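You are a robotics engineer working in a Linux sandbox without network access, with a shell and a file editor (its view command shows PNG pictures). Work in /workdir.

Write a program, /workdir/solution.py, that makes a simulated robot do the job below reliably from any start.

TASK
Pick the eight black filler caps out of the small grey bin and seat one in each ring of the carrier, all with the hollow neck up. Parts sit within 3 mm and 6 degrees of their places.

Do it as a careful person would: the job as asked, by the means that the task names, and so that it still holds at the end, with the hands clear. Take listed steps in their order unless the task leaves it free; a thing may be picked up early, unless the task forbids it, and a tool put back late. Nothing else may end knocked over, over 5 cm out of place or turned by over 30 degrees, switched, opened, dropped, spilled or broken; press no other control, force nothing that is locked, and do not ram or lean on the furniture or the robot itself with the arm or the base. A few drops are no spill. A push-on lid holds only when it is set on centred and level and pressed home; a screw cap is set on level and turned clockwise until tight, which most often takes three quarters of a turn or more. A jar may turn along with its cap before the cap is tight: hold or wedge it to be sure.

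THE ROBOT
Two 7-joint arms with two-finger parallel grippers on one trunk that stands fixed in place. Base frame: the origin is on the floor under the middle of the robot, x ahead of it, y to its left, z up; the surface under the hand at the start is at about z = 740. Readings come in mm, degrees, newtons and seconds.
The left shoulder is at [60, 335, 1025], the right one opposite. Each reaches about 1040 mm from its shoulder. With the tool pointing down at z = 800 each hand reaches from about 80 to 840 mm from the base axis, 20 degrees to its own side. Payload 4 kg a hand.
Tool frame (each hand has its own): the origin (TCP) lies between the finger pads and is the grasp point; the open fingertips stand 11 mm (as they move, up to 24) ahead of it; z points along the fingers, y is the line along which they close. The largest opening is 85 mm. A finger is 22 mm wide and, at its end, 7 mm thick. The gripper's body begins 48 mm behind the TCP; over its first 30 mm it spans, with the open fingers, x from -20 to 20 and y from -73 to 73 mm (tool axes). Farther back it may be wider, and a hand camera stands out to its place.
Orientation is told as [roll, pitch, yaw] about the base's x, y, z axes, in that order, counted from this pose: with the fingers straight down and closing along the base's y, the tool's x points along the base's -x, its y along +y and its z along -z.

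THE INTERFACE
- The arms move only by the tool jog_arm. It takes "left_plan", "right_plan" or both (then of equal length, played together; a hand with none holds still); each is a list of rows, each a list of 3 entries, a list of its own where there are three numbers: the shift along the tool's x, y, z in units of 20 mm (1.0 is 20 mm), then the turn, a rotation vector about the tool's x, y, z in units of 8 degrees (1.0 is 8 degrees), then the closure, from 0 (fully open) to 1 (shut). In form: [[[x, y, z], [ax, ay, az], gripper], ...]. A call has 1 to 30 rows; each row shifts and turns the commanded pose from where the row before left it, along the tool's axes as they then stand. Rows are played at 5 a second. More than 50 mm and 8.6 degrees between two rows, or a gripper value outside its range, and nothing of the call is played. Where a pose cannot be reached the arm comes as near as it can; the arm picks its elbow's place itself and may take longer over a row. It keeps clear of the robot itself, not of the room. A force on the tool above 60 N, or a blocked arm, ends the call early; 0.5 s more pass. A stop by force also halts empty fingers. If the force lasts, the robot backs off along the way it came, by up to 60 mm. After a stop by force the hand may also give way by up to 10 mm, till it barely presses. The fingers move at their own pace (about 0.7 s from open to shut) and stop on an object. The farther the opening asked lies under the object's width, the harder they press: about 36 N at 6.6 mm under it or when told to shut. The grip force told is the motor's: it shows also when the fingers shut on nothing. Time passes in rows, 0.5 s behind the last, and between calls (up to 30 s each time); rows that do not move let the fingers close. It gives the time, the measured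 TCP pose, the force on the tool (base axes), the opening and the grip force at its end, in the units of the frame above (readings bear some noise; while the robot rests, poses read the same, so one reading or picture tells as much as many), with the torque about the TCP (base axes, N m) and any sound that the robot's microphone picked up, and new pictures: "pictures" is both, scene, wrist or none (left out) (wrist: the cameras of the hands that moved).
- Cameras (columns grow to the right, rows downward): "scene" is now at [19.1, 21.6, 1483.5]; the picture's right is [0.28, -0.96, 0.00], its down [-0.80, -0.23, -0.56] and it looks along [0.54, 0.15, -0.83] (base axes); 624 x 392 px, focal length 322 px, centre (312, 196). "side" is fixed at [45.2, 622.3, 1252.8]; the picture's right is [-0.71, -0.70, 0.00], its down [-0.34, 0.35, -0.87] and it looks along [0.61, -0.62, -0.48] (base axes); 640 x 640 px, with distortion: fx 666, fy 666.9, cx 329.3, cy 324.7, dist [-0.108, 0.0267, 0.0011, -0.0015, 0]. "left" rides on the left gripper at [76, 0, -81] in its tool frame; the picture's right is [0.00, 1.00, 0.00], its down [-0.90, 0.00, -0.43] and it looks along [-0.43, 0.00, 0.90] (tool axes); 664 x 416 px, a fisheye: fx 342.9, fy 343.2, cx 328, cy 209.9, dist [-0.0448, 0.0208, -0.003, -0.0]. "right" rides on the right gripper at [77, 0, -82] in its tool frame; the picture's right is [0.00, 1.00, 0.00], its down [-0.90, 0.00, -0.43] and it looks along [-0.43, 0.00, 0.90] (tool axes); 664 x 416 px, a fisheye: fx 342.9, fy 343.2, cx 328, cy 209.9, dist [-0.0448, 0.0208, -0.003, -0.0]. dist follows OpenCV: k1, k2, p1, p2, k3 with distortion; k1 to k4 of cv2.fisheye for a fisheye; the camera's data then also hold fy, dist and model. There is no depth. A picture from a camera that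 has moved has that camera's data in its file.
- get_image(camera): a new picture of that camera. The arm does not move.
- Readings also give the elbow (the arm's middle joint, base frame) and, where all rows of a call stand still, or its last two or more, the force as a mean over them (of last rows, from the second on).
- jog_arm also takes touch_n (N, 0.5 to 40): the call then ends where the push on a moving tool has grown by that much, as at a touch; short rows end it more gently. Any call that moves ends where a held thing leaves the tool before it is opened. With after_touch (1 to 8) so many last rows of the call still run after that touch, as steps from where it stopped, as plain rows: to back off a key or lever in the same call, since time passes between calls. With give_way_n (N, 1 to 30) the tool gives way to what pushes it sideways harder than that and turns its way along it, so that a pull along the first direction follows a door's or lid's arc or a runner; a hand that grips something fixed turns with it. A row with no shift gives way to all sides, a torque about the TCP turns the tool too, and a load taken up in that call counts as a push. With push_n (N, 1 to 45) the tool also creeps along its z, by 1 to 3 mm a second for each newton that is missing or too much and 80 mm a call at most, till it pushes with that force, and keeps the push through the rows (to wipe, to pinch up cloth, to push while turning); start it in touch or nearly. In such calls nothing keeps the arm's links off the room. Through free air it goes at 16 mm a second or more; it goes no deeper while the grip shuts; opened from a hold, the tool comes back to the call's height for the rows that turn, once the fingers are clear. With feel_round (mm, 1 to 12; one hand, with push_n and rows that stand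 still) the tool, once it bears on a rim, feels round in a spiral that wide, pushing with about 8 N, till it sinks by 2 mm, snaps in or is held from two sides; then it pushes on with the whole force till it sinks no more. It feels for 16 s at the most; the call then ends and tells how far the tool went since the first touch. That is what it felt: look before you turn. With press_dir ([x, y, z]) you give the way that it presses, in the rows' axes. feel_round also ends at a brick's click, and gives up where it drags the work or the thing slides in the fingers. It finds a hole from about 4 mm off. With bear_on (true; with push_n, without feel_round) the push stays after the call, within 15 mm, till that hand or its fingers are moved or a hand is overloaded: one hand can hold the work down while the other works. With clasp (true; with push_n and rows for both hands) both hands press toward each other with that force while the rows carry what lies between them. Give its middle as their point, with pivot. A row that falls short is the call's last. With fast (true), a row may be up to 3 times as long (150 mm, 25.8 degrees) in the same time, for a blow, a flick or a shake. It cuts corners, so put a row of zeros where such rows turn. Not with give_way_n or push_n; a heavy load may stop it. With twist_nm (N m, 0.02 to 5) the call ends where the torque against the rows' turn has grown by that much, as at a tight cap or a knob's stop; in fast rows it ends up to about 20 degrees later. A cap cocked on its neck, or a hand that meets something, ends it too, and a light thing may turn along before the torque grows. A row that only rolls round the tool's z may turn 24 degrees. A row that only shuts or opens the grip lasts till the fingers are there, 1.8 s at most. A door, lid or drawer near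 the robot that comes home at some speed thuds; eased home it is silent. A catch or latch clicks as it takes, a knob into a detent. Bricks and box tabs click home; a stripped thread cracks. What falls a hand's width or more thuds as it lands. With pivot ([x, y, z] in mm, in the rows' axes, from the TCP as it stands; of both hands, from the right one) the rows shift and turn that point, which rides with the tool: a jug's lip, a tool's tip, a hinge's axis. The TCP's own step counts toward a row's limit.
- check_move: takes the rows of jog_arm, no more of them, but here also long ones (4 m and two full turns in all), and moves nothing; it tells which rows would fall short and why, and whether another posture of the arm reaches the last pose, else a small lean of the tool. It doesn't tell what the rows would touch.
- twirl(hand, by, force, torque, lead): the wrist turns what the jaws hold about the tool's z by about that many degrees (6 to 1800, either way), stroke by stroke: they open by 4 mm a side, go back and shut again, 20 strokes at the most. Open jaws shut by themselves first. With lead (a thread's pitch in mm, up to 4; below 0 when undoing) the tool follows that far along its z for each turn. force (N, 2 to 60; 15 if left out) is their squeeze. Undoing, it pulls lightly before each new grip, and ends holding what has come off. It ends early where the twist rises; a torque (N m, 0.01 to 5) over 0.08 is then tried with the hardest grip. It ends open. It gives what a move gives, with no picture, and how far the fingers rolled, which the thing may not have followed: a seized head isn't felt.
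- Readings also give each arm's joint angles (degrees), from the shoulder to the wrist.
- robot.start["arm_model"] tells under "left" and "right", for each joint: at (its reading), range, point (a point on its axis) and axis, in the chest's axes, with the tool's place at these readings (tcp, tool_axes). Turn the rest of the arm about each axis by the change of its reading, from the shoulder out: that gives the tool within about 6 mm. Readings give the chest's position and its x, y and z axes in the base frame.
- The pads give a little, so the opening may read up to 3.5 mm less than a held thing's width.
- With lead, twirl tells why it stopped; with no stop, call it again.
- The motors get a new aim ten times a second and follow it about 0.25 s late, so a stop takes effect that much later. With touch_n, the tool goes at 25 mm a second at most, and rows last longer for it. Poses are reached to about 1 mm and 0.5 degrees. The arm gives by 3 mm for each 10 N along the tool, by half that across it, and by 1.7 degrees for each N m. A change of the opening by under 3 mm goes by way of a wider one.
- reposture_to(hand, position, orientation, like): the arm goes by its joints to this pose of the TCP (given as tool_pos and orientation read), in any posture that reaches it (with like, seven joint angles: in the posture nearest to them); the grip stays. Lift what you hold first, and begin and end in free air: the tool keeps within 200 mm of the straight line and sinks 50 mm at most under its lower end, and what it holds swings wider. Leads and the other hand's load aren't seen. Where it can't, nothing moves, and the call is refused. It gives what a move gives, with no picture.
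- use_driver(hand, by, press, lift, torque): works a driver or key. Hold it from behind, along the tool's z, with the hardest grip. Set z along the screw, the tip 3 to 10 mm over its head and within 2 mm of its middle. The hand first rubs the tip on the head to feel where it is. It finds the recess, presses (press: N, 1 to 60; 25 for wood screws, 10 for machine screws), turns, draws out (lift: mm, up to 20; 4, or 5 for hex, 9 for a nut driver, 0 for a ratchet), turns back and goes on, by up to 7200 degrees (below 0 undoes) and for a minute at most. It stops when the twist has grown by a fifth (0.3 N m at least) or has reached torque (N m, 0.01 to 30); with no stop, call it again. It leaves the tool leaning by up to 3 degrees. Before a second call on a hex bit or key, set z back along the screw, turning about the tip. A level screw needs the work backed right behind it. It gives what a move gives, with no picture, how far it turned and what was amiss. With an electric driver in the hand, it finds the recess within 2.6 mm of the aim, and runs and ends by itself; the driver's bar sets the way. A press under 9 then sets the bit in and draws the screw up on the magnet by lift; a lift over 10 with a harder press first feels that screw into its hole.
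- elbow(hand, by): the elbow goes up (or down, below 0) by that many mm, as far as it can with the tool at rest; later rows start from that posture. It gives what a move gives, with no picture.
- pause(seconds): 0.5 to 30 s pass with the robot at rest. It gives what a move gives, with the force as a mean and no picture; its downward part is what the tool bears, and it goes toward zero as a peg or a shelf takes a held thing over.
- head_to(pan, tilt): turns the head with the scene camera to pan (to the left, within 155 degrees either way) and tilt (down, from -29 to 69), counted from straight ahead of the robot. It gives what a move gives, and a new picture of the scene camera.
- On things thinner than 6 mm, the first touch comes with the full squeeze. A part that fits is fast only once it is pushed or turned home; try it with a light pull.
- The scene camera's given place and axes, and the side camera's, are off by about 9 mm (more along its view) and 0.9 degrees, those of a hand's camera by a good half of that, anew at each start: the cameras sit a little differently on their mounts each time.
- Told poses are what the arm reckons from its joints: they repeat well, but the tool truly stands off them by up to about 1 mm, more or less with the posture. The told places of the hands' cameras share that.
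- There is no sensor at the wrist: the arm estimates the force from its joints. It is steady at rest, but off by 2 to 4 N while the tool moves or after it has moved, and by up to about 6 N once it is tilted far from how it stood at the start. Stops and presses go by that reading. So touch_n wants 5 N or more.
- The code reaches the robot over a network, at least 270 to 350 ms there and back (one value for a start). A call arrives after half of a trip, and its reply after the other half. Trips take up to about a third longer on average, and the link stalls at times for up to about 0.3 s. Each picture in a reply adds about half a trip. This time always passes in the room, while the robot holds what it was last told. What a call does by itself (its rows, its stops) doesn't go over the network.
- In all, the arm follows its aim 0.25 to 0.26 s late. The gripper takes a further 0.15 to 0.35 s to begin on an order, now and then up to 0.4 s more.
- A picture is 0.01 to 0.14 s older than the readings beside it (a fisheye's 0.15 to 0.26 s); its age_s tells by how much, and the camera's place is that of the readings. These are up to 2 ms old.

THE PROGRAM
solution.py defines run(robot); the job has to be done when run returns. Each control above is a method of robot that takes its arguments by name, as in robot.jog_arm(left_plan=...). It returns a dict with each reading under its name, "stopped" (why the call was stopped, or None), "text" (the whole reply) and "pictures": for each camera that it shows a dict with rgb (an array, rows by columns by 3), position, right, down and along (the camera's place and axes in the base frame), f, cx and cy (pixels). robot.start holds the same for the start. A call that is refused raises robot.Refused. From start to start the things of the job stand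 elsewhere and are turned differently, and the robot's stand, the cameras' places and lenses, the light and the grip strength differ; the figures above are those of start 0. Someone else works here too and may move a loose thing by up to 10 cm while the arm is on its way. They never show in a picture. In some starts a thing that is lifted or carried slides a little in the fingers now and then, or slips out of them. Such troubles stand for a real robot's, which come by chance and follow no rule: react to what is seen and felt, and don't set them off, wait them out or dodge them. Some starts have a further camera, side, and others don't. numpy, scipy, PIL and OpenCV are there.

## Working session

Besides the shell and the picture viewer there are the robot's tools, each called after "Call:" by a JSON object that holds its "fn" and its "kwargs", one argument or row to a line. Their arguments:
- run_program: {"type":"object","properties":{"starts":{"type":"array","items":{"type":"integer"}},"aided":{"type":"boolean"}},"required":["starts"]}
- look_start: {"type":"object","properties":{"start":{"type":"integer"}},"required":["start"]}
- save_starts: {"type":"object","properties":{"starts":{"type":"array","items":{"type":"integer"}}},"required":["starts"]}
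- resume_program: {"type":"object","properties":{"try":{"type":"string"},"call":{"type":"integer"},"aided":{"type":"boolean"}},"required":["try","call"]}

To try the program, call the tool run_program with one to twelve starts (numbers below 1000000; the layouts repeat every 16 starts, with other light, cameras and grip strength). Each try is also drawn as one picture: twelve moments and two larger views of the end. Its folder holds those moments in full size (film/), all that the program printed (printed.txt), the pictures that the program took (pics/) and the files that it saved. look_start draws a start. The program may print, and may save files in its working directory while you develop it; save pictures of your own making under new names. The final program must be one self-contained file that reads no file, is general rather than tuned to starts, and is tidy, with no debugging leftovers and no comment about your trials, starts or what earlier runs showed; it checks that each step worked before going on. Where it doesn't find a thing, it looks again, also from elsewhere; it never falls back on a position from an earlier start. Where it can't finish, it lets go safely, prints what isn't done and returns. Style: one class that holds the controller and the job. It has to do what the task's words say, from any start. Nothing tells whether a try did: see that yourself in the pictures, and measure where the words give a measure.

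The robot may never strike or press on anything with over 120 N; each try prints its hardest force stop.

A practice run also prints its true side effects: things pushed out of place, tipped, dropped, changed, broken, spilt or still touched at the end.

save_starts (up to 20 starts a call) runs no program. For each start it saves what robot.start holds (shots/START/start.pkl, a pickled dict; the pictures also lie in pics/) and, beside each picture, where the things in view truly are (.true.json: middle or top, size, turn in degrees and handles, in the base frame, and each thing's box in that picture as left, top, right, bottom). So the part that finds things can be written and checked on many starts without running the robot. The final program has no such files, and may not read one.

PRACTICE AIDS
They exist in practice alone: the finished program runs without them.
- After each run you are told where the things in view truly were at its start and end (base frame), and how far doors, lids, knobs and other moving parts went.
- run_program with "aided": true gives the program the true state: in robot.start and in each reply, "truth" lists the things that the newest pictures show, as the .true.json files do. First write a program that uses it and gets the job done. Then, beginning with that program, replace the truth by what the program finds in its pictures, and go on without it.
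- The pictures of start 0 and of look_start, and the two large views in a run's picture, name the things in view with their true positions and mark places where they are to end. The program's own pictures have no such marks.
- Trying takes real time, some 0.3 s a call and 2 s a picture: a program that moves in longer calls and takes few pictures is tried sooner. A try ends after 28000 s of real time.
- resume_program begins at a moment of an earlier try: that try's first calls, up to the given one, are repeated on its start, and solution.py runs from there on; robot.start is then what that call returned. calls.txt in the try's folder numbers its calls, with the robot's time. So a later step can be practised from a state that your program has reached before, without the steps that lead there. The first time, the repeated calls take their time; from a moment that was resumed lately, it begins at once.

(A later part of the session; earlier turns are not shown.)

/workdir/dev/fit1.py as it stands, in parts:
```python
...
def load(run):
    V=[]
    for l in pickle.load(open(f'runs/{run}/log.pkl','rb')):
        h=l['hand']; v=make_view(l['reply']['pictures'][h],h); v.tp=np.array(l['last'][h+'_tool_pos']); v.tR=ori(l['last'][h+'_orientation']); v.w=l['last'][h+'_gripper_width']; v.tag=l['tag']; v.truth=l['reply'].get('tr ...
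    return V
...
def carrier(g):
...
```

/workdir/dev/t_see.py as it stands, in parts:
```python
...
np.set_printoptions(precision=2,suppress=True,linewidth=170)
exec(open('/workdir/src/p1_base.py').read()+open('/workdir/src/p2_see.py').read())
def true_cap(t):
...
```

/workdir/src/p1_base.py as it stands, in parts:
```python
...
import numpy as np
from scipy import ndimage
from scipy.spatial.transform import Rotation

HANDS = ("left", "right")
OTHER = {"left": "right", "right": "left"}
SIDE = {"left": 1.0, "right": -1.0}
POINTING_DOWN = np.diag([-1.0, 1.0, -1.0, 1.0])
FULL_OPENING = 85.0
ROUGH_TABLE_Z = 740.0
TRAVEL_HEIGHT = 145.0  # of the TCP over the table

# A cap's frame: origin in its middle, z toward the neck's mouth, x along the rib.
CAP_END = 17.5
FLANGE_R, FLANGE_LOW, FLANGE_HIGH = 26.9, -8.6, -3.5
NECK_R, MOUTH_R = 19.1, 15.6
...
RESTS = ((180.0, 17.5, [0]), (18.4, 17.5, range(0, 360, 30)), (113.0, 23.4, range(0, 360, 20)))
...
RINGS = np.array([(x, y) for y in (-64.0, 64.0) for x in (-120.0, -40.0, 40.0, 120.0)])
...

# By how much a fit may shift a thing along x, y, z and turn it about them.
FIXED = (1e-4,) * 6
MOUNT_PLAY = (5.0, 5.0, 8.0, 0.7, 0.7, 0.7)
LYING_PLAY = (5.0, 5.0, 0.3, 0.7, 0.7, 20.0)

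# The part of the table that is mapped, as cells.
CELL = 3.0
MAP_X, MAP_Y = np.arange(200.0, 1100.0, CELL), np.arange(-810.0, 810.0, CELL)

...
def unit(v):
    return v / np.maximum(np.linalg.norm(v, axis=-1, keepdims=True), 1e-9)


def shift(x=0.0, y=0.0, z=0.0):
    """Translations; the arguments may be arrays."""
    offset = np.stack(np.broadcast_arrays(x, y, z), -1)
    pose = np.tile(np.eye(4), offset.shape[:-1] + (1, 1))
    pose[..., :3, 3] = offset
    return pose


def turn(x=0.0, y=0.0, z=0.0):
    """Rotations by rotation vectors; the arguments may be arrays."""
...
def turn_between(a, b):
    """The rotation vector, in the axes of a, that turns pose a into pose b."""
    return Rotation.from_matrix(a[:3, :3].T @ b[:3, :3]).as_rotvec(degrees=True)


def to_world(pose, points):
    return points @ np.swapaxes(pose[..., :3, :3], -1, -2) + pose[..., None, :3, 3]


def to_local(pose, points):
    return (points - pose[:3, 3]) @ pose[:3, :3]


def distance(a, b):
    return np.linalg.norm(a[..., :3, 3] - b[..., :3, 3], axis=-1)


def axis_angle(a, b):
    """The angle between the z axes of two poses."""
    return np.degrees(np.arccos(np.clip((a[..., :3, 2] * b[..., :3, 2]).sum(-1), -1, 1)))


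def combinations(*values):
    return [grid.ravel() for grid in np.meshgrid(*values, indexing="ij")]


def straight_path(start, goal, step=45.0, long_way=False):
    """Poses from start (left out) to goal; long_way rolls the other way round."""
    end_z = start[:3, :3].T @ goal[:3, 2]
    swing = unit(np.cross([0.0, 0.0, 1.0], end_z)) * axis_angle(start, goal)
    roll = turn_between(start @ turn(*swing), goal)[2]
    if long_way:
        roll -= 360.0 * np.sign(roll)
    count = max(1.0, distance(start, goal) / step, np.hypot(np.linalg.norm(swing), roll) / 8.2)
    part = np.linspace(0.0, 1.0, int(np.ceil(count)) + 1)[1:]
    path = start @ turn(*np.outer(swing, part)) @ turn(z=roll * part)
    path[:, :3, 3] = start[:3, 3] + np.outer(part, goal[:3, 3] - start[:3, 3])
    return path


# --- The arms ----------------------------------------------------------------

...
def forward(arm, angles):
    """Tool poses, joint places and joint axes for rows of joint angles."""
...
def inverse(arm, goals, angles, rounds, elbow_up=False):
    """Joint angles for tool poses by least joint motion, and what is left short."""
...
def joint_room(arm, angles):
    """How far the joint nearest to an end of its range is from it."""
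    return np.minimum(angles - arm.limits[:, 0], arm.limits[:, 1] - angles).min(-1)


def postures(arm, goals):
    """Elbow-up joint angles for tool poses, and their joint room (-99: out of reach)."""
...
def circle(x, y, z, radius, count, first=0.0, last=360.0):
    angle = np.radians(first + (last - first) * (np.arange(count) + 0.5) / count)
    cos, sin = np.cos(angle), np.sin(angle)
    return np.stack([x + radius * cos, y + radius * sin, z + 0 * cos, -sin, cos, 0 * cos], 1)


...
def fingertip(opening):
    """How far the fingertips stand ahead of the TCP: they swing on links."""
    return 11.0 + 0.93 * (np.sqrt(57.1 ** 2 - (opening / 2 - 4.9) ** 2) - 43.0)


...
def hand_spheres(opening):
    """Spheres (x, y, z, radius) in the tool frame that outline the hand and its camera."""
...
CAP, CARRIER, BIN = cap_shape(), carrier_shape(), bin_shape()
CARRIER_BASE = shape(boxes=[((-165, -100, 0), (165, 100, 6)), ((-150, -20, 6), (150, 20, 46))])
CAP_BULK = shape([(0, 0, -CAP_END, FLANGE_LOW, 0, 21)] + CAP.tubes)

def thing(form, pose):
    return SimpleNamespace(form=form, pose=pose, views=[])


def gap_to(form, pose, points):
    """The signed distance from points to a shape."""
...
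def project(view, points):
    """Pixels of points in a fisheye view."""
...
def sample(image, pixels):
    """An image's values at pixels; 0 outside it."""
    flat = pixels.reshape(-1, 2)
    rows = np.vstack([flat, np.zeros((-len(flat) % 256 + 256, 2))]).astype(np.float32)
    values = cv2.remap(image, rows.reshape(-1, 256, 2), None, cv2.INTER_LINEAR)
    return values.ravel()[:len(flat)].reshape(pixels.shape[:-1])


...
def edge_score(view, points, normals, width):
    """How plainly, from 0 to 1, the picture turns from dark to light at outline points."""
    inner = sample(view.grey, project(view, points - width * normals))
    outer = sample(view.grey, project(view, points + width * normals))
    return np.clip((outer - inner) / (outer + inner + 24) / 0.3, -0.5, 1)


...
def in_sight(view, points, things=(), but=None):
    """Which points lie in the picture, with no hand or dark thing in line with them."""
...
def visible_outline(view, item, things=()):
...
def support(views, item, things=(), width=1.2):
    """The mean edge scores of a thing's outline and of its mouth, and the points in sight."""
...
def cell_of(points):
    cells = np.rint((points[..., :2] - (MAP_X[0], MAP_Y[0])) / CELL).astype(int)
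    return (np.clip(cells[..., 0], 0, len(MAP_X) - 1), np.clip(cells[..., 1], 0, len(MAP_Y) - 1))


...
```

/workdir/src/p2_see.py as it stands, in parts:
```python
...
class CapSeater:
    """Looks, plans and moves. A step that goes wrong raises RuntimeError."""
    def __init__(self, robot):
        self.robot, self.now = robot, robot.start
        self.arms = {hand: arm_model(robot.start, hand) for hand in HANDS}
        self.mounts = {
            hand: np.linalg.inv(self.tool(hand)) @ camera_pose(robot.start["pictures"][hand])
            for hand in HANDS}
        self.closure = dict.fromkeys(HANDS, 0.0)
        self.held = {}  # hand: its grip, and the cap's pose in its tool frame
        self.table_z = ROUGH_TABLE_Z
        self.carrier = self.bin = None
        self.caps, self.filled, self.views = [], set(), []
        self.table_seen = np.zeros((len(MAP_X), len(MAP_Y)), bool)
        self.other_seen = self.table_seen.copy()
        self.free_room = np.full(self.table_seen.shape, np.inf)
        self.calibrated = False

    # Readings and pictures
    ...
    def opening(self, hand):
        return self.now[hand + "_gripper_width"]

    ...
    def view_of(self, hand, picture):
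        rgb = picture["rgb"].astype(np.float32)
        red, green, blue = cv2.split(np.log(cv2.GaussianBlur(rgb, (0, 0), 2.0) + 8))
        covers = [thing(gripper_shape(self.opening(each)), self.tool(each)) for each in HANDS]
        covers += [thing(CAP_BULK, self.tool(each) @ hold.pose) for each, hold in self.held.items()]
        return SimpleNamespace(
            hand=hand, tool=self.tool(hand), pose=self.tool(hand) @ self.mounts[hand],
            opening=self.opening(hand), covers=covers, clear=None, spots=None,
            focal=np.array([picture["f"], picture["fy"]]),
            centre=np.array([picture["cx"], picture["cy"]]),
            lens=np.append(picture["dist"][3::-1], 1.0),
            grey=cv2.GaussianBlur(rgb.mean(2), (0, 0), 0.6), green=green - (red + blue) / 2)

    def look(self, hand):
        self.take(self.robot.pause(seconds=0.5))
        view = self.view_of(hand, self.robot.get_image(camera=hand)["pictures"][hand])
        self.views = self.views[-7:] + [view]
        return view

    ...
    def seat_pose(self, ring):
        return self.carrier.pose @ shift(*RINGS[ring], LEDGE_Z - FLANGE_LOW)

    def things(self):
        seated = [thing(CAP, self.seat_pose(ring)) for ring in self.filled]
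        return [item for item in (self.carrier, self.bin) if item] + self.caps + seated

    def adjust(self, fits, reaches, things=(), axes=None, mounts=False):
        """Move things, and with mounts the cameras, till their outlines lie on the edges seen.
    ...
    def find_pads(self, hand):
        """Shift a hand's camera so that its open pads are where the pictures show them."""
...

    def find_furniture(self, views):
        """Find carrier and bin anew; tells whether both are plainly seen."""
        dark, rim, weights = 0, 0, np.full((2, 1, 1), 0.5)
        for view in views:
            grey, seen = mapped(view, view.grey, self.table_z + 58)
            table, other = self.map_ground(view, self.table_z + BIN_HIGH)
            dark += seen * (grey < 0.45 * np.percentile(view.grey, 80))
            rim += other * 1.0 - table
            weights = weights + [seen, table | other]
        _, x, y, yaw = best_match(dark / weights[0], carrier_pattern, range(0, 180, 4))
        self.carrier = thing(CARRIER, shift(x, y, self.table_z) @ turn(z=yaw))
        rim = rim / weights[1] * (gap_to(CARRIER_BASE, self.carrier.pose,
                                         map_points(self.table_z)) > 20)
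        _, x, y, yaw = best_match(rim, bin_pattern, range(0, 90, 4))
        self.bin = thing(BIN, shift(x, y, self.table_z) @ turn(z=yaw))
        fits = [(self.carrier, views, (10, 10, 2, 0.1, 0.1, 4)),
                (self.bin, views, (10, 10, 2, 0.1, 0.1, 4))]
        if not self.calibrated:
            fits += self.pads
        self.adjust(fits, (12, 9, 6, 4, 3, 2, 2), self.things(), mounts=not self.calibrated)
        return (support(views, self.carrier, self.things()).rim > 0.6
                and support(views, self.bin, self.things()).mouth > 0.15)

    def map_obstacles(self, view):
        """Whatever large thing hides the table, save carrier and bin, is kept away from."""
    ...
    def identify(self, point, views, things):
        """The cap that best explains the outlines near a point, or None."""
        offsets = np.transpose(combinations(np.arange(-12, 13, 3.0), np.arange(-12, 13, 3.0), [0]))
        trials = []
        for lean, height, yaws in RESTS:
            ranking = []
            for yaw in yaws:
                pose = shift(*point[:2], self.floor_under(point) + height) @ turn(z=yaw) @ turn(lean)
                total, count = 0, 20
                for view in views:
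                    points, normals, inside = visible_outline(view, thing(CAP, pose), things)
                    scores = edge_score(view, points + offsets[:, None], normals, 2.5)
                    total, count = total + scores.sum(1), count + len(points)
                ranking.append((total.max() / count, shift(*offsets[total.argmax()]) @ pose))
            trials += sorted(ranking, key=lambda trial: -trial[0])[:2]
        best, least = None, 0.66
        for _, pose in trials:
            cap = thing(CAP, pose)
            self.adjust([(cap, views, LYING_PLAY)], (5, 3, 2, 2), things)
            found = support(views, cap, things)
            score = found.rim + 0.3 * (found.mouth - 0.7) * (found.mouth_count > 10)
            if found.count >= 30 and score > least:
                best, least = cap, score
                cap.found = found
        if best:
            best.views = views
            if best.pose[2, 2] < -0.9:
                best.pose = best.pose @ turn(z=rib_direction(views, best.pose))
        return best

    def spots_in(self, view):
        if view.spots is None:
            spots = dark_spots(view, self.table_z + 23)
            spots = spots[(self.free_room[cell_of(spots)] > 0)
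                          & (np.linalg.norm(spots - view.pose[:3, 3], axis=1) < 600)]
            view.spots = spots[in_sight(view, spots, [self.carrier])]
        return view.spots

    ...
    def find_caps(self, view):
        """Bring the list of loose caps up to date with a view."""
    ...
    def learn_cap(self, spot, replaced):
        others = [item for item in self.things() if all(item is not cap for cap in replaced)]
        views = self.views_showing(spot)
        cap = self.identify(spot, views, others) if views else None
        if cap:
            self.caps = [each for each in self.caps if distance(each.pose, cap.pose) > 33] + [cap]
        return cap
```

```bash
cd /workdir && python3 - <<'E'
s=open('src/p1_base.py').read()
a=s.index('def straight_path'); b=s.index('# --- The arms')
s=s[:a]+'''def straight_path(start, goal, step):
    """Poses from start (left out) to goal, at most step mm and 8 degrees apart."""
    rotation = turn_between(start, goal)
    count = max(1.0, distance(start, goal) / step, np.linalg.norm(rotation) / 8.0)
    part = np.linspace(0.0, 1.0, int(np.ceil(count)) + 1)[1:]
    path = start @ turn(*np.outer(rotation, part))
    path[:, :3, 3] = start[:3, 3] + np.outer(part, goal[:3, 3] - start[:3, 3])
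    return path


def roll_pitch_yaw(pose):
    with warnings.catch_warnings():
        warnings.simplefilter("ignore")  # gimbal lock does no harm here
        return Rotation.from_matrix((pose @ POINTING_DOWN)[:3, :3]).as_euler("xyz", degrees=True)


'''+s[b:]
s=s.replace('''# By how much a fit''','''# Ways to hold a cap. The pads meet it at the height contact and reach past that by depth.
# The hand comes from the neck's side (facing 180) or the rib's, with this opening, at one
# of the spins about the cap's axis and one of the tilts about its own closing line.
NECK = SimpleNamespace(width=38.2, opening=51.0, facing=180.0, contact=9.0, depth=6.5,
                       spins=range(0, 360, 15), tilts=range(-30, 31, 10), cost=0.0)
FLANGE = SimpleNamespace(width=53.8, opening=63.0, facing=0.0, contact=-6.0, depth=13.0,
                         spins=range(0, 360, 15), tilts=range(-90, 91, 10), cost=4.0)
RIB = SimpleNamespace(width=6.0, opening=20.0, facing=0.0, contact=-13.0, depth=2.5,
                      spins=(0, 180), tilts=range(-20, 21, 10), cost=12.0)

# Where a hand surveys the table from: x, y toward its own side, and yaw.
LOOKOUTS = ((610, 190, 180), (520, 260, 110), (690, 90, 180), (640, 400, 160), (380, 150, 180))

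# By how much a fit''')
s=s.replace('''LYING_PLAY = (5.0, 5.0, 0.3, 0.7, 0.7, 20.0)
''','''LYING_PLAY = (5.0, 5.0, 0.3, 0.7, 0.7, 20.0)
STANDING_PLAY = (2.0, 2.0, 0.2, 0.02, 0.02, 1.0)
HELD_PLAY = (3.0, 0.5, 3.0, 0.5, 6.0, 0.5)
SEATED_PLAY = (2.0, 2.0, 1.0, 2.0, 2.0, 1e-4)
''')
s=s.replace('''def thing(form, pose):''','''def grasp_pose(grip, tilt):
    """The tool's pose in a cap's frame; tilted, the pads' low corners keep their height."""
    aside = 6.0 * np.sin(np.radians(tilt))
    return (shift(z=grip.contact) @ turn(y=grip.facing + tilt)
            @ shift(aside, 0, grip.depth - np.abs(aside) - fingertip(grip.width)))


def backed_off(tools, length):
    """Tools moved as steeply upward as is possible at right angles to their closing line."""
    closing = tools[..., :3, 1]
    way = unit((0.0, 0.0, 1.0) - closing * closing[..., 2:])
    return shift(*np.moveaxis(length * way, -1, 0)) @ tools


def thing(form, pose):''')
open('src/p1_base.py','w').write(s)
s=open('src/p2_see.py').read()
s=s.replace('''        covers += [thing(CAP_BULK, self.tool(each) @ hold.pose) for each, hold in self.held.items()]
''','''        held = {each: thing(CAP, self.tool(each) @ hold.pose) for each, hold in self.held.items()}
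''').replace('covers=covers, clear=None, spots=None,','covers=covers + list(held.values()), held=held,\n            clear=None, spots=None,')
s=s.replace('''        self.calibrated = False
''','''        self.calibrated = self.surveyed = False
        self.misses = []  # tool poses at which a grasp failed
''')
s=s.replace('''        if not self.calibrated:
            fits += self.pads
''','''        fits += pads
''').replace('def find_furniture(self, views):','def find_furniture(self, views, pads):').replace('mounts=not self.calibrated)','mounts=bool(pads))')
s=s.replace('''                cap.found = found
''','')
open('src/p2_see.py','w').write(s)
E
cat > src/p3_do.py <<'E'

    def ring_state(self, ring, views):
        """Whether a ring is "empty", has a cap "seated" or is "amiss"; None if out of sight."""
        seat = self.seat_pose(ring)
        cap = thing(CAP, seat)
        others = [item for item in self.things() if distance(item.pose, seat) > 20]
        points = to_world(seat, np.vstack([circle(0, 0, FLANGE_HIGH, r, 12)[:, :3] for r in (5, 12)]))
        views = [view for view in views if distance(view.pose, seat) < 480
                 and axis_angle(shift(), view.pose) > 100
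                 and (view.pose - seat)[2, 3] > 0.7 * distance(view.pose, seat)
                 and in_sight(view, points).mean() > 0.9]
        if not views:
            return None
        self.adjust([(cap, views, SEATED_PLAY)], (4, 3, 2, 2), others)
        if support(views, cap, others).mouth > 0.45:
            level = distance(cap.pose, seat) < 2.8 and axis_angle(cap.pose, seat) < 5
            return "seated" if level else "amiss"
        light = np.concatenate([
            (sample(view.grey, project(view, points)) > 0.3 * np.percentile(view.grey, 80))[
                in_sight(view, points, others)] for view in views])
        if len(light) < 10:
            return None
        return "empty" if light.mean() > 0.6 else "amiss"

    def follow_furniture(self, view):
        """Fit carrier and bin to a new view, and notice if one of them was moved."""
        for item in (self.carrier, self.bin):
            found = support([view], item, self.things(), 2.5)
            if found.count + found.mouth_count < 50 or distance(view.pose, item.pose) > 380:
                continue
            before = item.pose
            self.adjust([(item, [view], STANDING_PLAY)], (4, 3, 2, 2), self.things())
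            found = support([view], item, self.things())
            plain = found.rim > 0.6 if item is self.carrier else found.mouth > 0.1
            if not plain or distance(before, item.pose) > 5:
                raise RuntimeError("the carrier or the bin is not where it was")

    def measure_hold(self, hand, view):
        """Find how the cap sits in the fingers now; tells whether it is plainly seen."""
        cap, hold = view.held[hand], self.held[hand]
        offsets = np.transpose(combinations(np.arange(-12, 13, 1.5), [0], np.arange(-12, 13, 1.5)))
        expected, ranking = cap.pose, []
        for tilt in range(-42, 43, 6):
            cap.pose = expected @ shift(z=hold.grip.contact) @ turn(y=tilt) @ shift(z=-hold.grip.contact)
            points, normals, _ = visible_outline(view, cap, self.things())
            moves = offsets @ view.tool[:3, :3].T
            scores = edge_score(view, points + moves[:, None], normals, 1.2).sum(1) / (len(points) + 10)
            scores -= 0.001 * abs(tilt) + 0.003 * np.linalg.norm(offsets, axis=1)
            ranking.append((scores.max(), shift(*moves[scores.argmax()]) @ cap.pose))
        cap.pose = max(ranking, key=lambda trial: trial[0])[1]
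        self.adjust([(cap, [view], HELD_PLAY)], (6, 4, 3, 2), self.things(), axes=view.tool)
        found = support([view], cap, self.things())
        if found.rim * found.count + found.mouth * found.mouth_count < 0.55 * max(
                found.count + found.mouth_count, 25):
            cap.pose = expected
            return False
        hold.pose = np.linalg.inv(view.tool) @ cap.pose
        return True

    def survey(self):
        """Look at the whole table from above, and from elsewhere while something is missing."""
        for hand in HANDS:
            self.lift(hand)
        self.views = [] if self.calibrated else [
            self.view_of(hand, self.robot.start["pictures"][hand]) for hand in HANDS]
        self.caps, self.filled, self.carrier, self.bin = [], set(), None, None
        for x, y, yaw in LOOKOUTS:
            for hand in HANDS:
                if abs(y) < 150:
                    self.park(OTHER[hand])
                self.travel(hand, shift(x, SIDE[hand] * y, self.table_z + 280)
                            @ turn(z=SIDE[hand] * (yaw - 180)) @ turn(y=-25) @ turn(z=180) @ POINTING_DOWN)
                self.look(hand)
            if self.take_stock() and len(self.caps) + len(self.filled) + len(self.held) >= len(RINGS):
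                break
        if self.carrier is None:
            raise RuntimeError("the carrier and the bin are not found")
        self.surveyed = True

    def take_stock(self):
        """Find all things in the views at hand; tells whether carrier and bin are found."""
        self.caps, self.filled = [], set()
        pads = [] if self.calibrated else [self.find_pads(hand) for hand in HANDS]
        if not self.find_furniture(self.views, pads):
            self.carrier = self.bin = None
            return False
        self.table_z = self.carrier.pose[2, 3]
        self.bin.pose[2, 3] = self.table_z
        self.table_seen[:], self.other_seen[:] = False, False
        for view in self.views:
            self.map_obstacles(view)
        self.filled = {ring for ring in range(len(RINGS))
                       if self.ring_state(ring, self.views) == "seated"}
        for view in self.views[::-1]:
            self.find_caps(view)
        if pads:
            fits = [(item, self.views, STANDING_PLAY) for item in (self.carrier, self.bin)]
            fits += [(cap, cap.views, LYING_PLAY) for cap in self.caps if len(cap.views) > 1]
            self.adjust(fits + pads, (3, 2, 2), self.things(), mounts=True)
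        self.calibrated = True
        return True

    # Planning

    def clearance(self, tools, opening, hold=None, but=None):
        """How far the hand, and a cap in it, keeps from everything known at each of tools."""
        spheres = hand_spheres(opening)
        if hold:
            spheres = np.vstack([spheres, np.append(hold.pose[:3, 3], FLANGE_R + 2)])
        points, radii = to_world(tools, spheres[:, :3]), spheres[:, 3]
        gaps = points[..., 2] - self.table_z
        low = gaps - radii < 110
        obstacles = [item for item in self.things() if item is not but]
        obstacles += [thing(CARRIER_BASE, self.carrier.pose)] if self.carrier else []
        for item in obstacles:
            form = CAP_BULK if item.form is CAP else item.form
            near = low & (np.linalg.norm(points - item.pose[:3, 3], axis=-1) - radii < form.size + 25)
            gaps[near] = np.minimum(gaps[near], gap_to(form, item.pose, points[near]))
        room = np.where(points[..., 0] > 330, self.free_room[cell_of(points)] - CELL, np.inf)
        return (np.minimum(gaps, room) - radii).min(-1)

    def effort(self, hand, tools):
        """What it costs an arm to take up each of tools; infinite where it cannot."""
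        angles, room = postures(self.arms[hand], tools)
        cost = np.abs(angles - self.angles(hand)).max(1) / 150 + np.maximum(20 - room, 0) / 12
        return np.where(room > 4, cost, np.inf)

    def raised(self, tools):
        return shift(z=np.maximum(self.table_z + TRAVEL_HEIGHT - tools[..., 2, 3], 0)) @ tools

    def open_rings(self):
        """The empty rings of the row that is being filled; the row farther off comes first."""
        rows = sorted((range(4), range(4, 8)), key=lambda row: (
            -len(self.filled & set(row)), -sum(self.seat_pose(ring)[0, 3] for ring in row)))
        for row in rows:
            if not self.filled >= set(row):
                return [ring for ring in row if ring not in self.filled]
        return []

    def seating_tilts(self, hand):
        """For each tilt of a hold by the neck, whether the hand reaches an open ring with it."""
        seats = np.array([self.seat_pose(ring) for ring in self.open_rings()])
        index, spins, tilts = combinations(range(len(seats)), range(0, 360, 45), NECK.tilts)
        tools = self.raised(seats[index] @ turn(z=spins) @ grasp_pose(NECK, tilts))
        fine = (postures(self.arms[hand], tools)[1] > 10) & (self.clearance(tools, NECK.opening) > 5)
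        return {tilt: fine[tilts == tilt].any() for tilt in NECK.tilts}

    def plan_pick(self, caps, hands=HANDS):
        """The cheapest way to take one of caps, or None."""
        seating = {hand: self.seating_tilts(hand) for hand in HANDS}
        best = None
        for cap in caps:
            for grip in (NECK,) if cap.pose[2, 2] > 0.7 else (FLANGE, RIB):
                if best and best.cost < grip.cost + 1:
                    continue
                spins, tilts = combinations(grip.spins, grip.tilts)
                tools = cap.pose @ turn(z=spins) @ grasp_pose(grip, tilts)
                steep = axis_angle(tools, POINTING_DOWN) < 42
                tools, tilts = tools[steep], tilts[steep]
                if len(tools) == 0:
                    continue
                high = self.raised(backed_off(tools, APPROACH))
                gap = np.min([self.clearance(poses, grip.opening, but=cap)
                              for poses in (tools, backed_off(tools, 20), high)], 0)
                cost = (grip.cost + np.where(gap > 2, np.maximum(9 - gap, 0) ** 2 / 8, np.inf)
                        + (axis_angle(tools, POINTING_DOWN) / 35) ** 2
                        + (np.minimum(np.abs(tilts), 40) / 30) ** 2)
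                for missed in self.misses:
                    cost += 6 * ((distance(tools, missed) < 25)
                                 & (np.abs(tools[:, :3, 1] @ missed[:3, 1]) > 0.9))
                for hand in hands:
                    if grip is NECK:
                        direct = np.array([seating[hand][tilt] for tilt in tilts])
                    else:
                        direct = any(seating[OTHER[hand]].values())
                    total = cost + self.effort(hand, tools) + self.effort(hand, high) + 5 * (1 - direct)
                    i = total.argmin()
                    if total[i] < (best.cost if best else np.inf):
                        best = SimpleNamespace(
                            cost=total[i], cap=cap, hand=hand, grip=grip, tilt=tilts[i],
                            grasp=np.linalg.inv(cap.pose) @ tools[i], high=high[i])
        return best

    def plan_setting(self, hand, targets, costs):
        """The index of the best of the poses for the held cap, or None."""
        hold = self.held[hand]
        tools = targets @ np.linalg.inv(hold.pose)
        costs = costs + (axis_angle(tools, POINTING_DOWN) / 35) ** 2
        fine = np.isfinite(costs) & (axis_angle(tools, POINTING_DOWN) < 50)
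        if not fine.any():
            return None
        tools, high = tools[fine], self.raised(tools[fine])
        gap = np.minimum(self.clearance(tools, hold.grip.opening),
                         self.clearance(high, hold.grip.opening))
        costs = (costs[fine] + self.effort(hand, tools) + self.effort(hand, high)
                 + np.where(gap > 0.5, 0, np.inf))
        return np.flatnonzero(fine)[costs.argmin()] if np.isfinite(costs.min()) else None

    def plan_handover(self, giver):
        """The giver's tool pose, and the taker's grasp and tilt, for passing a cap on."""
        taker, hold = OTHER[giver], self.held[giver]
        x, y, z, yaw, spin = combinations((420, 480), (-60, 0, 60), (160, 210), (-30, 0, 30),
                                          range(0, 360, 45))
        caps = shift(x, y, self.table_z + z) @ turn(z=yaw) @ turn(90 * SIDE[giver]) @ turn(z=spin)
        gives = caps @ np.linalg.inv(hold.pose)
        costs = (self.effort(giver, gives) + self.effort(giver, gives @ shift(z=-STANDOFF))
                 + z / 100 - gives[:, 2, 0])
        for poses in (gives, gives @ shift(z=-STANDOFF)):
            costs[self.clearance(poses, hold.grip.opening, hold) < 20] = np.inf
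        order = np.argsort(costs)[:80]
        seating, plans = self.seating_tilts(taker), []
        for cross, tilt in zip(*combinations((-90, 90), (-20, 0, 20))):
            grasp = turn(z=cross) @ grasp_pose(NECK, tilt)
            own = hand_spheres(hold.grip.opening)
            other = hand_spheres(NECK.opening)
            apart = cdist(own[:, :3], to_world(hold.pose @ grasp, other[:, :3]))
            if (apart - own[:, 3:] - other[:, 3]).min() < 5:
                continue
            total = costs[order] + (tilt / 30) ** 2 + 5 * (not seating[tilt])
            for poses in (caps[order] @ grasp, caps[order] @ shift(z=STANDOFF) @ grasp):
                total = total + self.effort(taker, poses)
                total[self.clearance(poses, NECK.opening) < 20] = np.inf
            plans.append((total.min(), gives[order[total.argmin()]], grasp, tilt))
        plans = [plan for plan in plans if np.isfinite(plan[0])]
        return min(plans, key=lambda plan: plan[0])[1:] if plans else None

    def route(self, hand, start, goal, depth=3):
        """Joint angles to pass, goal included, so that the hand stays high and clear."""
        arm, angles = self.arms[hand], np.linspace(start, goal, 17)
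        tools = forward(arm, angles)[0]
        line = np.linspace(tools[0], tools[-1], 17)
        gaps = self.clearance(tools, self.opening(hand), self.held.get(hand))
        if (line[:, 2, 3].min() - tools[:, 2, 3].min() < 35 and distance(tools, line).max() < 120
                and gaps.min() > min(12, gaps[0] - 2, gaps[-1] - 2)):
            return [goal]
        middle = tools[8].copy()
        middle[:3, 3] = line[8, :3, 3] + (-30, 0, 15)
        via = inverse(arm, middle[None], angles[8:9], 8)[0][0]
        if depth == 0 or joint_room(arm, via) < 0:
            raise RuntimeError(f"no free way for the {hand} hand")
        return self.route(hand, start, via, depth - 1) + self.route(hand, via, goal, depth - 1)

    # Moving

    def take(self, reply):
        """Keep a reply's readings, and notice a cap that has left the fingers."""
        self.now = reply
        for hand, hold in list(self.held.items()):
            if self.opening(hand) < max(hold.grip.width - 7, 2):
                del self.held[hand]
                raise RuntimeError(f"a cap slipped out of the {hand} hand")

    def glide(self, hand, *goals, step=45.0, **guard):
        """Move along straight lines; gives how far from the last goal the tool ends."""
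        pose, rows = self.tool(hand), []
        for goal in goals:
            for each in straight_path(pose, goal, step):
                rows.append([(to_local(pose, each[:3, 3]) / 20).tolist(),
                             (turn_between(pose, each) / 8).tolist(), self.closure[hand]])
                pose = each
        for first in range(0, len(rows), 30):
            self.take(self.robot.jog_arm(**{hand + "_plan": rows[first:first + 30]}, **guard,
                                         pictures="none"))
            if self.now["stopped"]:
                break
        return distance(self.tool(hand), pose)

    def set_opening(self, hand, opening):
        self.closure[hand] = 1 - opening / FULL_OPENING
        self.glide(hand, self.tool(hand))

    def lift(self, hand):
        tool = self.tool(hand)
        if distance(tool, self.raised(tool)) > 8:
            self.glide(hand, self.raised(tool), step=25.0)

    def travel(self, hand, goal):
        """Go to a pose in free air, elbow up."""
        arm = self.arms[hand]
        (angles,), (room,) = postures(arm, goal[None])
        if room < 0:
            raise RuntimeError(f"the {hand} hand cannot reach where it is to go")
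        self.lift(hand)
        if np.abs(angles - self.angles(hand)).max() < 25 and distance(self.tool(hand), goal) < 60:
            self.glide(hand, goal)
        else:
            for via in self.route(hand, self.angles(hand), angles):
                pose = goal if via is angles else forward(arm, via[None])[0][0]
                self.take(self.robot.reposture_to(
                    hand=hand, position=pose[:3, 3].tolist(),
                    orientation=roll_pitch_yaw(pose).tolist(), like=via.tolist()))
                if self.now["stopped"]:
                    break
        if distance(self.tool(hand), goal) > 4:
            raise RuntimeError(f"the {hand} hand stopped on its way")

    def park(self, hand):
        place = shift(310, SIDE[hand] * 370, self.table_z + 260)
        if distance(self.tool(hand), place) > 30:
            poses = place @ turn(z=np.array([0, 180])) @ POINTING_DOWN
            self.travel(hand, poses[self.effort(hand, poses).argmin()])

    # The steps of the job

    def grasp(self, hand, grip, tilt):
        """Shut the fingers; the cap is held if they stop at the right width."""
        self.set_opening(hand, 0.0)
        if not max(grip.width - 4, 2) < self.opening(hand) < grip.width + 2.5:
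            self.set_opening(hand, max(grip.opening, min(self.opening(hand) + 8, FULL_OPENING)))
            raise RuntimeError(f"the {hand} hand did not get hold of the cap")
        self.held[hand] = SimpleNamespace(grip=grip, pose=np.linalg.inv(grasp_pose(grip, tilt)))

    def release(self, hand):
        self.set_opening(hand, self.held.pop(hand).grip.opening)

    def look_at(self, hand, cap):
        """Look again at a cap and its surroundings; gives the cap as now seen, or None."""
        view = self.look(hand)
        self.follow_furniture(view)
        self.find_caps(view)
        spots = [spot for spot in self.spots_in(view) if distance(cap.pose, shift(*spot)) < 25]
        near = [each for each in self.caps if distance(each.pose, cap.pose) < 33]
        if spots:
            return self.learn_cap(spots[0], near)
        return near[0] if near else None

    def pick(self):
        """Take a loose cap, unless the looks on the way call for another plan."""
        plan = self.plan_pick(self.caps)
        if plan is None:
            raise RuntimeError("no loose cap is found within reach")
        hand = plan.hand
        self.park(OTHER[hand])
        self.travel(hand, plan.high)
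        self.set_opening(hand, plan.grip.opening)
        cap = self.look_at(hand, plan.cap)
        plan = self.plan_pick([cap], [hand]) if cap else None
        if plan is None:
            return
        if abs(self.opening(hand) - plan.grip.opening) > 2:
            self.set_opening(hand, plan.grip.opening)
        if np.linalg.norm(turn_between(self.tool(hand), plan.high)) > 20:
            self.travel(hand, plan.high)
        planned = cap.pose @ plan.grasp
        self.glide(hand, plan.high, backed_off(planned, APPROACH), step=25.0)
        seen = self.look_at(hand, cap)
        if seen is None or distance(seen.pose, cap.pose) > 6 or axis_angle(seen.pose, cap.pose) > 12:
            return self.lift(hand)
        tool = aligned(seen.pose, cap.pose) @ plan.grasp
        self.misses.append(tool)
        self.glide(hand, backed_off(tool, 25), step=15.0)
        if self.glide(hand, tool, step=4.0, touch_n=10.0) > 2:
            raise RuntimeError("the fingers met something on the way to a cap")
        self.grasp(hand, plan.grip, plan.tilt)
        self.misses.pop()
        self.caps = [each for each in self.caps if each is not seen]
        self.glide(hand, self.raised(self.tool(hand)), step=20.0)

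    def turn_over(self, giver):
        """Pass the cap to the other hand, which takes it by the neck."""
        taker = OTHER[giver]
        self.measure_hold(giver, self.look(giver))
        plan = self.plan_handover(giver)
        if plan is None:
            return self.put_down(giver)
        give, grasp, tilt = plan
        self.set_opening(taker, NECK.opening)
        self.travel(giver, give)
        self.travel(taker, give @ self.held[giver].pose @ shift(z=STANDOFF) @ grasp)
        back = {giver: self.tool(giver) @ shift(z=-STANDOFF), taker: self.tool(taker)}
        self.measure_hold(giver, self.look(giver))
        cap = self.tool(giver) @ self.held[giver].pose
        try:
            self.glide(taker, cap @ shift(z=25) @ grasp, step=20.0)
            if self.glide(taker, cap @ grasp, step=4.0, touch_n=10.0) > 2:
                raise RuntimeError("the hands touched in passing a cap")
            self.grasp(taker, NECK, tilt)
        except RuntimeError:
            self.glide(taker, back[taker], step=20.0)
            self.park(taker)
            raise
        self.release(giver)
        try:
            self.glide(giver, back[giver], step=20.0)
        finally:
            self.park(giver)

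    def seat(self, hand):
        """Set the cap into an open ring; tells whether this hand can reach one."""
        rings, spins = combinations(self.open_rings(), range(0, 360, 15))
        seats = np.array([self.seat_pose(ring) for ring in rings])
        from_other = np.linalg.norm(seats[:, :3, 3] - self.arms[OTHER[hand]].points[1], axis=1)
        best = self.plan_setting(hand, seats @ turn(z=spins), -from_other / 100)
        if best is None:
            return False
        ring, spin = rings[best], spins[best]

        def tool_at(height):
            return (self.seat_pose(ring) @ shift(z=height) @ turn(z=spin)
                    @ np.linalg.inv(self.held[hand].pose))

        self.park(OTHER[hand])
        self.travel(hand, self.raised(tool_at(0)))
        for height in (24, 12):
            view = self.look(hand)
            self.measure_hold(hand, view)
            self.follow_furniture(view)
            if self.plan_setting(hand, (self.seat_pose(ring) @ turn(z=spin))[None], 0) is None:
                return False
            self.glide(hand, tool_at(height), step=20.0)
        if self.glide(hand, tool_at(-0.7), step=2.0, touch_n=9.0) > 3:
            raise RuntimeError("a cap met the ring's rim")
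        self.release(hand)
        self.glide(hand, self.raised(self.tool(hand)), step=25.0)
        if self.ring_state(ring, [self.look(hand)]) != "seated":
            raise RuntimeError("a cap is not seen to sit in its ring")
        self.filled.add(ring)
        return True

    def put_down(self, hand):
        """Set the held cap on a free part of the table that both hands reach well."""
        x, y = combinations(range(340, 660, 30), range(-300, 301, 30))
        places = shift(x, y, self.table_z)
        room = self.free_room[cell_of(places[:, :3, 3])]
        for item in self.things() + [thing(CARRIER_BASE, self.carrier.pose)]:
            room = np.minimum(room, gap_to(item.form, item.pose, places[:, :3, 3] + (0, 0, 20)))
        costs = np.hypot(x - 480, y) / 100 + np.where(room > 45, np.maximum(85 - room, 0) / 10, np.inf)
        index, rest, yaw = combinations(np.argsort(costs)[:4], range(4), range(0, 360, 30))
        lean, height = np.array([(0, CAP_END), (180, CAP_END), RESTS[2][:2], (-RESTS[2][0], RESTS[2][1])])[rest].T
        targets = places[index] @ shift(z=height) @ turn(z=yaw) @ turn(y=lean)
        best = self.plan_setting(hand, targets, costs[index] + 3 * (rest > 1))
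        if best is None:
            raise RuntimeError("there is no place to put the cap down")
        self.park(OTHER[hand])
        self.travel(hand, self.raised(targets[best] @ np.linalg.inv(self.held[hand].pose)))
        self.measure_hold(hand, self.look(hand))
        tool = targets[best] @ np.linalg.inv(self.held[hand].pose)
        self.glide(hand, shift(z=15) @ tool, step=25.0)
        self.glide(hand, tool, step=2.0, touch_n=9.0)
        self.release(hand)
        self.glide(hand, self.raised(self.tool(hand)), step=25.0)
        self.views = []
        self.find_caps(self.look(hand))

    def step(self):
        """Do what is next; tells whether the job is done."""
        if not self.surveyed:
            self.survey()
            return len(self.filled) == len(RINGS) and not self.held
        if self.held:
            hand = next(iter(self.held))
            if self.held[hand].grip is not NECK:
                self.turn_over(hand)
            elif not self.seat(hand):
                self.put_down(hand)
        elif self.caps and len(self.filled) < len(RINGS):
            self.pick()
        else:
            self.surveyed = False
        return False

    def work(self):
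        troubles = 0
        for _ in range(90):
            try:
                if self.step():
                    return
            except (RuntimeError, self.robot.Refused) as trouble:
                print(f"Looking again: {trouble}.")
                self.surveyed, troubles = False, troubles + 1
                if troubles > MOST_TROUBLES:
                    break
        print(f"Not done: {len(RINGS) - len(self.filled)} rings have no cap.")


def run(robot):
    CapSeater(robot).work()
E
python3 - <<'E'
s=open('/workdir/src/p1_base.py').read()
s=s.replace('from scipy import ndimage\n','from scipy import ndimage\nfrom scipy.spatial.distance import cdist\n')
s=s.replace('''TRAVEL_HEIGHT = 145.0  # of the TCP over the table
''','''TRAVEL_HEIGHT = 145.0  # of the TCP over the table
APPROACH = 50.0  # from the last look at a cap to the grasp
STANDOFF = 70.0  # between the hands before and after a cap is passed on
MOST_TROUBLES = 3
''')
s=s.replace('''def combinations(''','''def aligned(pose, like):
    """A pose turned about its own z so that it is as near as can be to another."""
    return pose @ turn(z=np.degrees(np.arctan2(like[:3, 0] @ pose[:3, 1], like[:3, 0] @ pose[:3, 0])))


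def combinations(''')
open('/workdir/src/p1_base.py','w').write(s)
E
cat > dev/rec.py <<'E'


# ---- development only ----
import pickle, time, traceback
np.set_printoptions(precision=1, suppress=True, linewidth=200)


class Recorder:
    def __init__(self, robot):
        self.robot, self.start, self.Refused = robot, robot.start, robot.Refused
        self.log, self.truth, self.n = [("start", {}, self.pack(robot.start))], robot.start.get("truth"), 0

    def pack(self, reply):
        reply = dict(reply)
        reply["pictures"] = {k: dict(p, rgb=cv2.imencode(".png", np.asarray(p["rgb"]))[1].tobytes())
                             for k, p in (reply.get("pictures") or {}).items() if k in HANDS}
        return reply

    def __getattr__(self, name):
        def call(**kw):
            self.n += 1
            try:
                reply = getattr(self.robot, name)(**kw)
            except self.Refused as e:
                self.log.append((name, kw, str(e)))
                print(f"   #{self.n} REFUSED {name} {str(e)[:300]}")
                raise
            self.log.append((name, kw, self.pack(reply)))
            if reply.get("truth") and reply.get("pictures"):
                self.truth = reply["truth"]
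            extra = [l for l in reply["text"].split("\n") if not l.startswith(("left_", "right_", "t:", "chest", "head", "left joints", "right joints", "truth")) and name != "get_image"]
            if reply["stopped"] or extra:
                print(f"   #{self.n} {name} stopped={reply['stopped']} {' | '.join(extra)[:300]}")
            return reply
        return call


class Dev(CapSeater):
    def say(self, *a):
        print(f"[{self.now['t']:.0f}s #{self.robot.n}]", *a, flush=True)

    def nearest(self, pose, name="black filler cap"):
        ts = [t for t in self.robot.truth or [] if t["name"] == name]
        if not ts:
            return "no truth"
        t = min(ts, key=lambda t: np.linalg.norm(np.array(t["centre"]) - pose[:3, 3]))
        if name != "black filler cap":
            return f"err {(pose[:3, 3] - t['centre'])[:2]}"
        return f"err {pose[:3, 3] - t['centre']} tilt {180 - axis_angle(pose, shift()):.0f}/{t['tilt']}"

    def survey(self):
        super().survey()
        self.say("survey: filled", sorted(map(int, self.filled)), "table", round(self.table_z, 1), "carrier", self.carrier.pose[:3, 3], "bin", self.bin.pose[:3, 3],
                 "caps", [(*map(int, c.pose[:3, 3]), int(axis_angle(c.pose, shift()))) for c in self.caps])

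    def plan_pick(self, caps, hands=HANDS):
        p = super().plan_pick(caps, hands)
        self.say("plan", *((p.hand, p.grip.width, "tilt", p.tilt, "cost", round(p.cost, 1), p.cap.pose[:3, 3]) if p else ("none",)))
        return p

    def look_at(self, hand, cap):
        c = super().look_at(hand, cap)
        self.say("  look_at", *((self.nearest(c.pose), len(c.views), "views; caps", len(self.caps)) if c else ("gone",)))
        return c

    def measure_hold(self, hand, view):
        before = self.held[hand].pose
        ok = super().measure_hold(hand, view)
        after = self.held[hand].pose
        f = support([view], view.held[hand], self.things())
        self.say("  hold", ok, (after - before)[:3, 3], turn_between(before, after), f"rim {f.rim:.2f}/{f.count} mouth {f.mouth:.2f}/{f.mouth_count}", self.nearest(view.tool @ after))
        return ok

    def grasp(self, hand, grip, tilt):
        try:
            super().grasp(hand, grip, tilt)
        finally:
            self.say("  grasp", hand, self.opening(hand), "F", self.now[hand + "_force"])

    def release(self, hand):
        self.say("  release", hand, "F", self.now[hand + "_force"], "cap at", (self.tool(hand) @ self.held[hand].pose)[:3, 3], "carrier", self.nearest(self.carrier.pose, "ring carrier"))
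        super().release(hand)

    def ring_state(self, ring, views):
        s = super().ring_state(ring, views)
        if len(views) == 1 or s not in ("empty", "seated"):
            self.say("  ring", ring, s, self.nearest(self.seat_pose(ring)))
        return s

    def turn_over(self, hand):
        self.say("turn_over", hand)
        super().turn_over(hand)

    def put_down(self, hand):
        self.say("put_down", hand)
        super().put_down(hand)

    def seat(self, hand):
        self.say("seat", hand)
        return super().seat(hand)


def run(robot):
    rec = Recorder(robot)
    t0 = time.process_time()
    try:
        job = Dev(rec)
        job.work()
        job.say("end; cpu", round(time.process_time() - t0))
    except Exception:
        print(traceback.format_exc())
    pickle.dump(rec.log, open("log.pkl", "wb"))
E
cat > dev/build.sh <<'E'
#!/bin/bash
cd /workdir
if [ "$1" = final ]; then cat src/p1_base.py src/p2_see.py src/p3_do.py > solution.py
else cat src/p1_base.py src/p2_see.py src/p3_do.py dev/rec.py > solution.py; fi
python3 -c "import ast;ast.parse(open('solution.py').read())" && wc -l solution.py
E
chmod +x dev/build.sh; dev/build.sh
```

```text
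1424 solution.py
```

```bash
cd /workdir && cat > dev/t_plan.py <<'E'
import sys,time,pickle,numpy as np
np.set_printoptions(precision=1,suppress=True,linewidth=170)
exec(''.join(open('/workdir/src/'+f).read() for f in ('p1_base.py','p2_see.py','p3_do.py')))
def setq(J,h,pose):
    q,room=postures(J.arms[h],pose[None]); J.now=dict(J.now)
    r=J.route(h,J.angles(h),q[0])
    J.now[h+'_joint angles']=q[0]; J.now[h+'_tool_pos']=pose[:3,3]; J.now[h+'_orientation']=roll_pitch_yaw(pose)
    return f"q{q[0].round().astype(int)} room {room[0]:.0f} vias {len(r)}"
for s in sys.argv[1:]:
    L=pickle.load(open(f'/workdir/runs/006_start{s}/log.pkl','rb'))
    J=CapSeater(SimpleNamespace(start=L[0]))
    for i in (0,2):
        J.now=L[i]
        for h in HANDS: J.views.append(J.view_of(h,L[i]['pictures'][h]))
    t=time.time(); print(s,J.take_stock(),len(J.caps),J.filled,[J.ring_state(r,J.views) for r in range(8)],time.time()-t)
    J.now=L[0]
    for h in HANDS:
        for x,y,yaw in LOOKOUTS:
            print('  lookout',h,setq(J,h,shift(x, SIDE[h] * y, J.table_z + 280)@ turn(z=SIDE[h] * (yaw - 180)) @ turn(y=-25) @ turn(z=180) @ POINTING_DOWN))
    while J.caps and len(J.filled)<8:
        t=time.time(); p=J.plan_pick(J.caps)
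        if not p: print('none',[c.pose[:3,3] for c in J.caps]); break
        h=p.hand; print(f' pick {h} w{p.grip.width} tilt {p.tilt} cost {p.cost:.1f}',p.cap.pose[:3,3],setq(J,h,p.high),f't {time.time()-t:.1f}')
        J.caps=[c for c in J.caps if c is not p.cap]
        J.held={h:SimpleNamespace(grip=p.grip,pose=np.linalg.inv(grasp_pose(p.grip,p.tilt)))}
        if p.grip is not NECK:
            t=time.time(); give,grasp,tilt=J.plan_handover(h); c=give@J.held[h].pose
            print('    give',c[:3,3],c[:3,2],setq(J,h,give),'take',tilt,setq(J,OTHER[h],c@shift(z=70)@grasp),f't {time.time()-t:.1f}')
            print('    park',setq(J,h,shift(310, SIDE[h] * 370, 1000)@POINTING_DOWN))
            h=OTHER[h]; J.held={h:SimpleNamespace(grip=NECK,pose=np.linalg.inv(grasp_pose(NECK,tilt)))}
        rings, spins = combinations(J.open_rings(), range(0, 360, 15)); seats = np.array([J.seat_pose(r) for r in rings])
        b=J.plan_setting(h,seats@turn(z=spins),0)
        if b is None: print('    stage'); J.filled.add(J.open_rings()[0])
        else: print('    seat',rings[b],setq(J,h,J.raised(seats[b]@turn(z=spins[b])@np.linalg.inv(J.held[h].pose)))); J.filled.add(rings[b])
        J.held={}
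E
python3 dev/t_plan.py 1
```

```text
1 True 9 set() ['empty', 'empty', 'empty', 'empty', None, 'empty', 'empty', 'empty'] 6.0545814037323
  lookout left q[ 18  21   0  91  11  45 -24] room 54 vias 2
  lookout left q[ -7  18   0  95 -27  63  89] room 50 vias 1
  lookout left q[ 26  36   0  66  13  56 -31] room 52 vias 1
  lookout left q[-14  25   0  85 -18  50  43] room 60 vias 1
  lookout left q[ 43  -2   0 120  24  46 -57] room 25 vias 1
  lookout right q[ 18  21   0  91  11  45 -25] room 54 vias 1
  lookout right q[ -7  18   0  96 -27  63  89] room 49 vias 1
  lookout right q[ 26  36   0  66  13  56 -31] room 52 vias 1
  lookout right q[-14  25   0  85 -18  50  43] room 60 vias 1
  lookout right q[ 43  -2   0 120  24  46 -57] room 25 vias 1
 pick left w38.2 tilt 0 cost 1.0 [671.5 -59.7 761.3] q[  34   49    0   64    5   49 -104] room 50 vias 1 t 0.7
    seat 1 q[ -2  51   0  58   0  72 -70] room 44 vias 1
 pick left w38.2 tilt 10 cost 0.6 [587.8 -21.7 761.3] q[ 31  62   0  35  -6  91 -66] room 21 vias 1 t 0.4
    seat 0 q[  2  60   0  39   9  76 -61] room 25 vias 1
 pick right w38.2 tilt 30 cost 1.8 [ 679.1 -157.4  761.3] q[ 18  45   0  71   9  53 -58] room 57 vias 1 t 0.4
    seat 3 q[ 59  61   0  42  11  48 -23] room 28 vias 1
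 pick left w38.2 tilt 20 cost 1.9 [ 754.8 -109.3  761.5] q[ 41  62   0  43  25  50 -19] room 29 vias 2 t 0.8
    seat 2 q[  6  32   0  98  24  38 -66] room 47 vias 1
 pick right w38.2 tilt -20 cost 1.4 [ 584.  -199.8  761.2] q[12 43  0 74 -2 69 46] room 48 vias 1 t 0.2
    seat 7 q[ 58  58   0  45  19  68 113] room 31 vias 1
 pick right w53.8 tilt 0 cost 4.3 [485.  122.7 756.2] q[ 47  50   0  58   0  72 113] room 44 vias 1 t 0.5
    give [420.    0.  899.1] [0. 1. 0.] q[  1  63   0 120 -91  90 138] room 25 vias 2 take 0 q[ -12   63    0  118  -78   90 -133] room 27 vias 2 t 0.4
    park q[  -9   -4    0  120    0   65 -171] room 4 vias 1
    seat 6 q[ 11  40   0  79   0  61 -68] room 56 vias 3
 pick right w53.8 tilt -10 cost 5.8 [ 770.1 -307.4  756.5] q[  -2   64    0   29  -10   84 -108] room 15 vias 1 t 0.4
    give [480.    0.  899.1] [-0.  1.  0.] q[   2   58    0  118  -98   82 -139] room 27 vias 2 take 0 q[-10  64   0 107 -80  92 -54] room 25 vias 2 t 0.4
    park q[  -9   -4    0  120    0   65 -171] room 4 vias 1
    seat 5 q[10 51  0 57  0 72 23] room 43 vias 5
 pick right w53.8 tilt 30 cost 7.1 [236.  434.3 762.5] q[  66   56    0   59  -39   45 -110] room 45 vias 2 t 0.3
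    give [420.  -60.  899.1] [0.5 0.9 0. ] q[ -9  63   0 120 -81  89 -87] room 25 vias 2 take 20 q[  6  58   0  83 -59  89 -36] room 28 vias 2 t 0.4
    park q[  -9   -4    0  120    0   65 -171] room 4 vias 1
    seat 4 q[ 7 48  0 67 -5 46 14] room 53 vias 3
```

```bash
cd /workdir && sed -i 's/np.arange(200.0, 1100.0, CELL)/np.arange(101.0, 1100.0, CELL)/' src/p1_base.py && sed -i 's/self.free_room\[cell_of(spots)\] > 0/self.free_room[cell_of(spots)] > 10/' src/p2_see.py && dev/build.sh
```

```text
1424 solution.py
```

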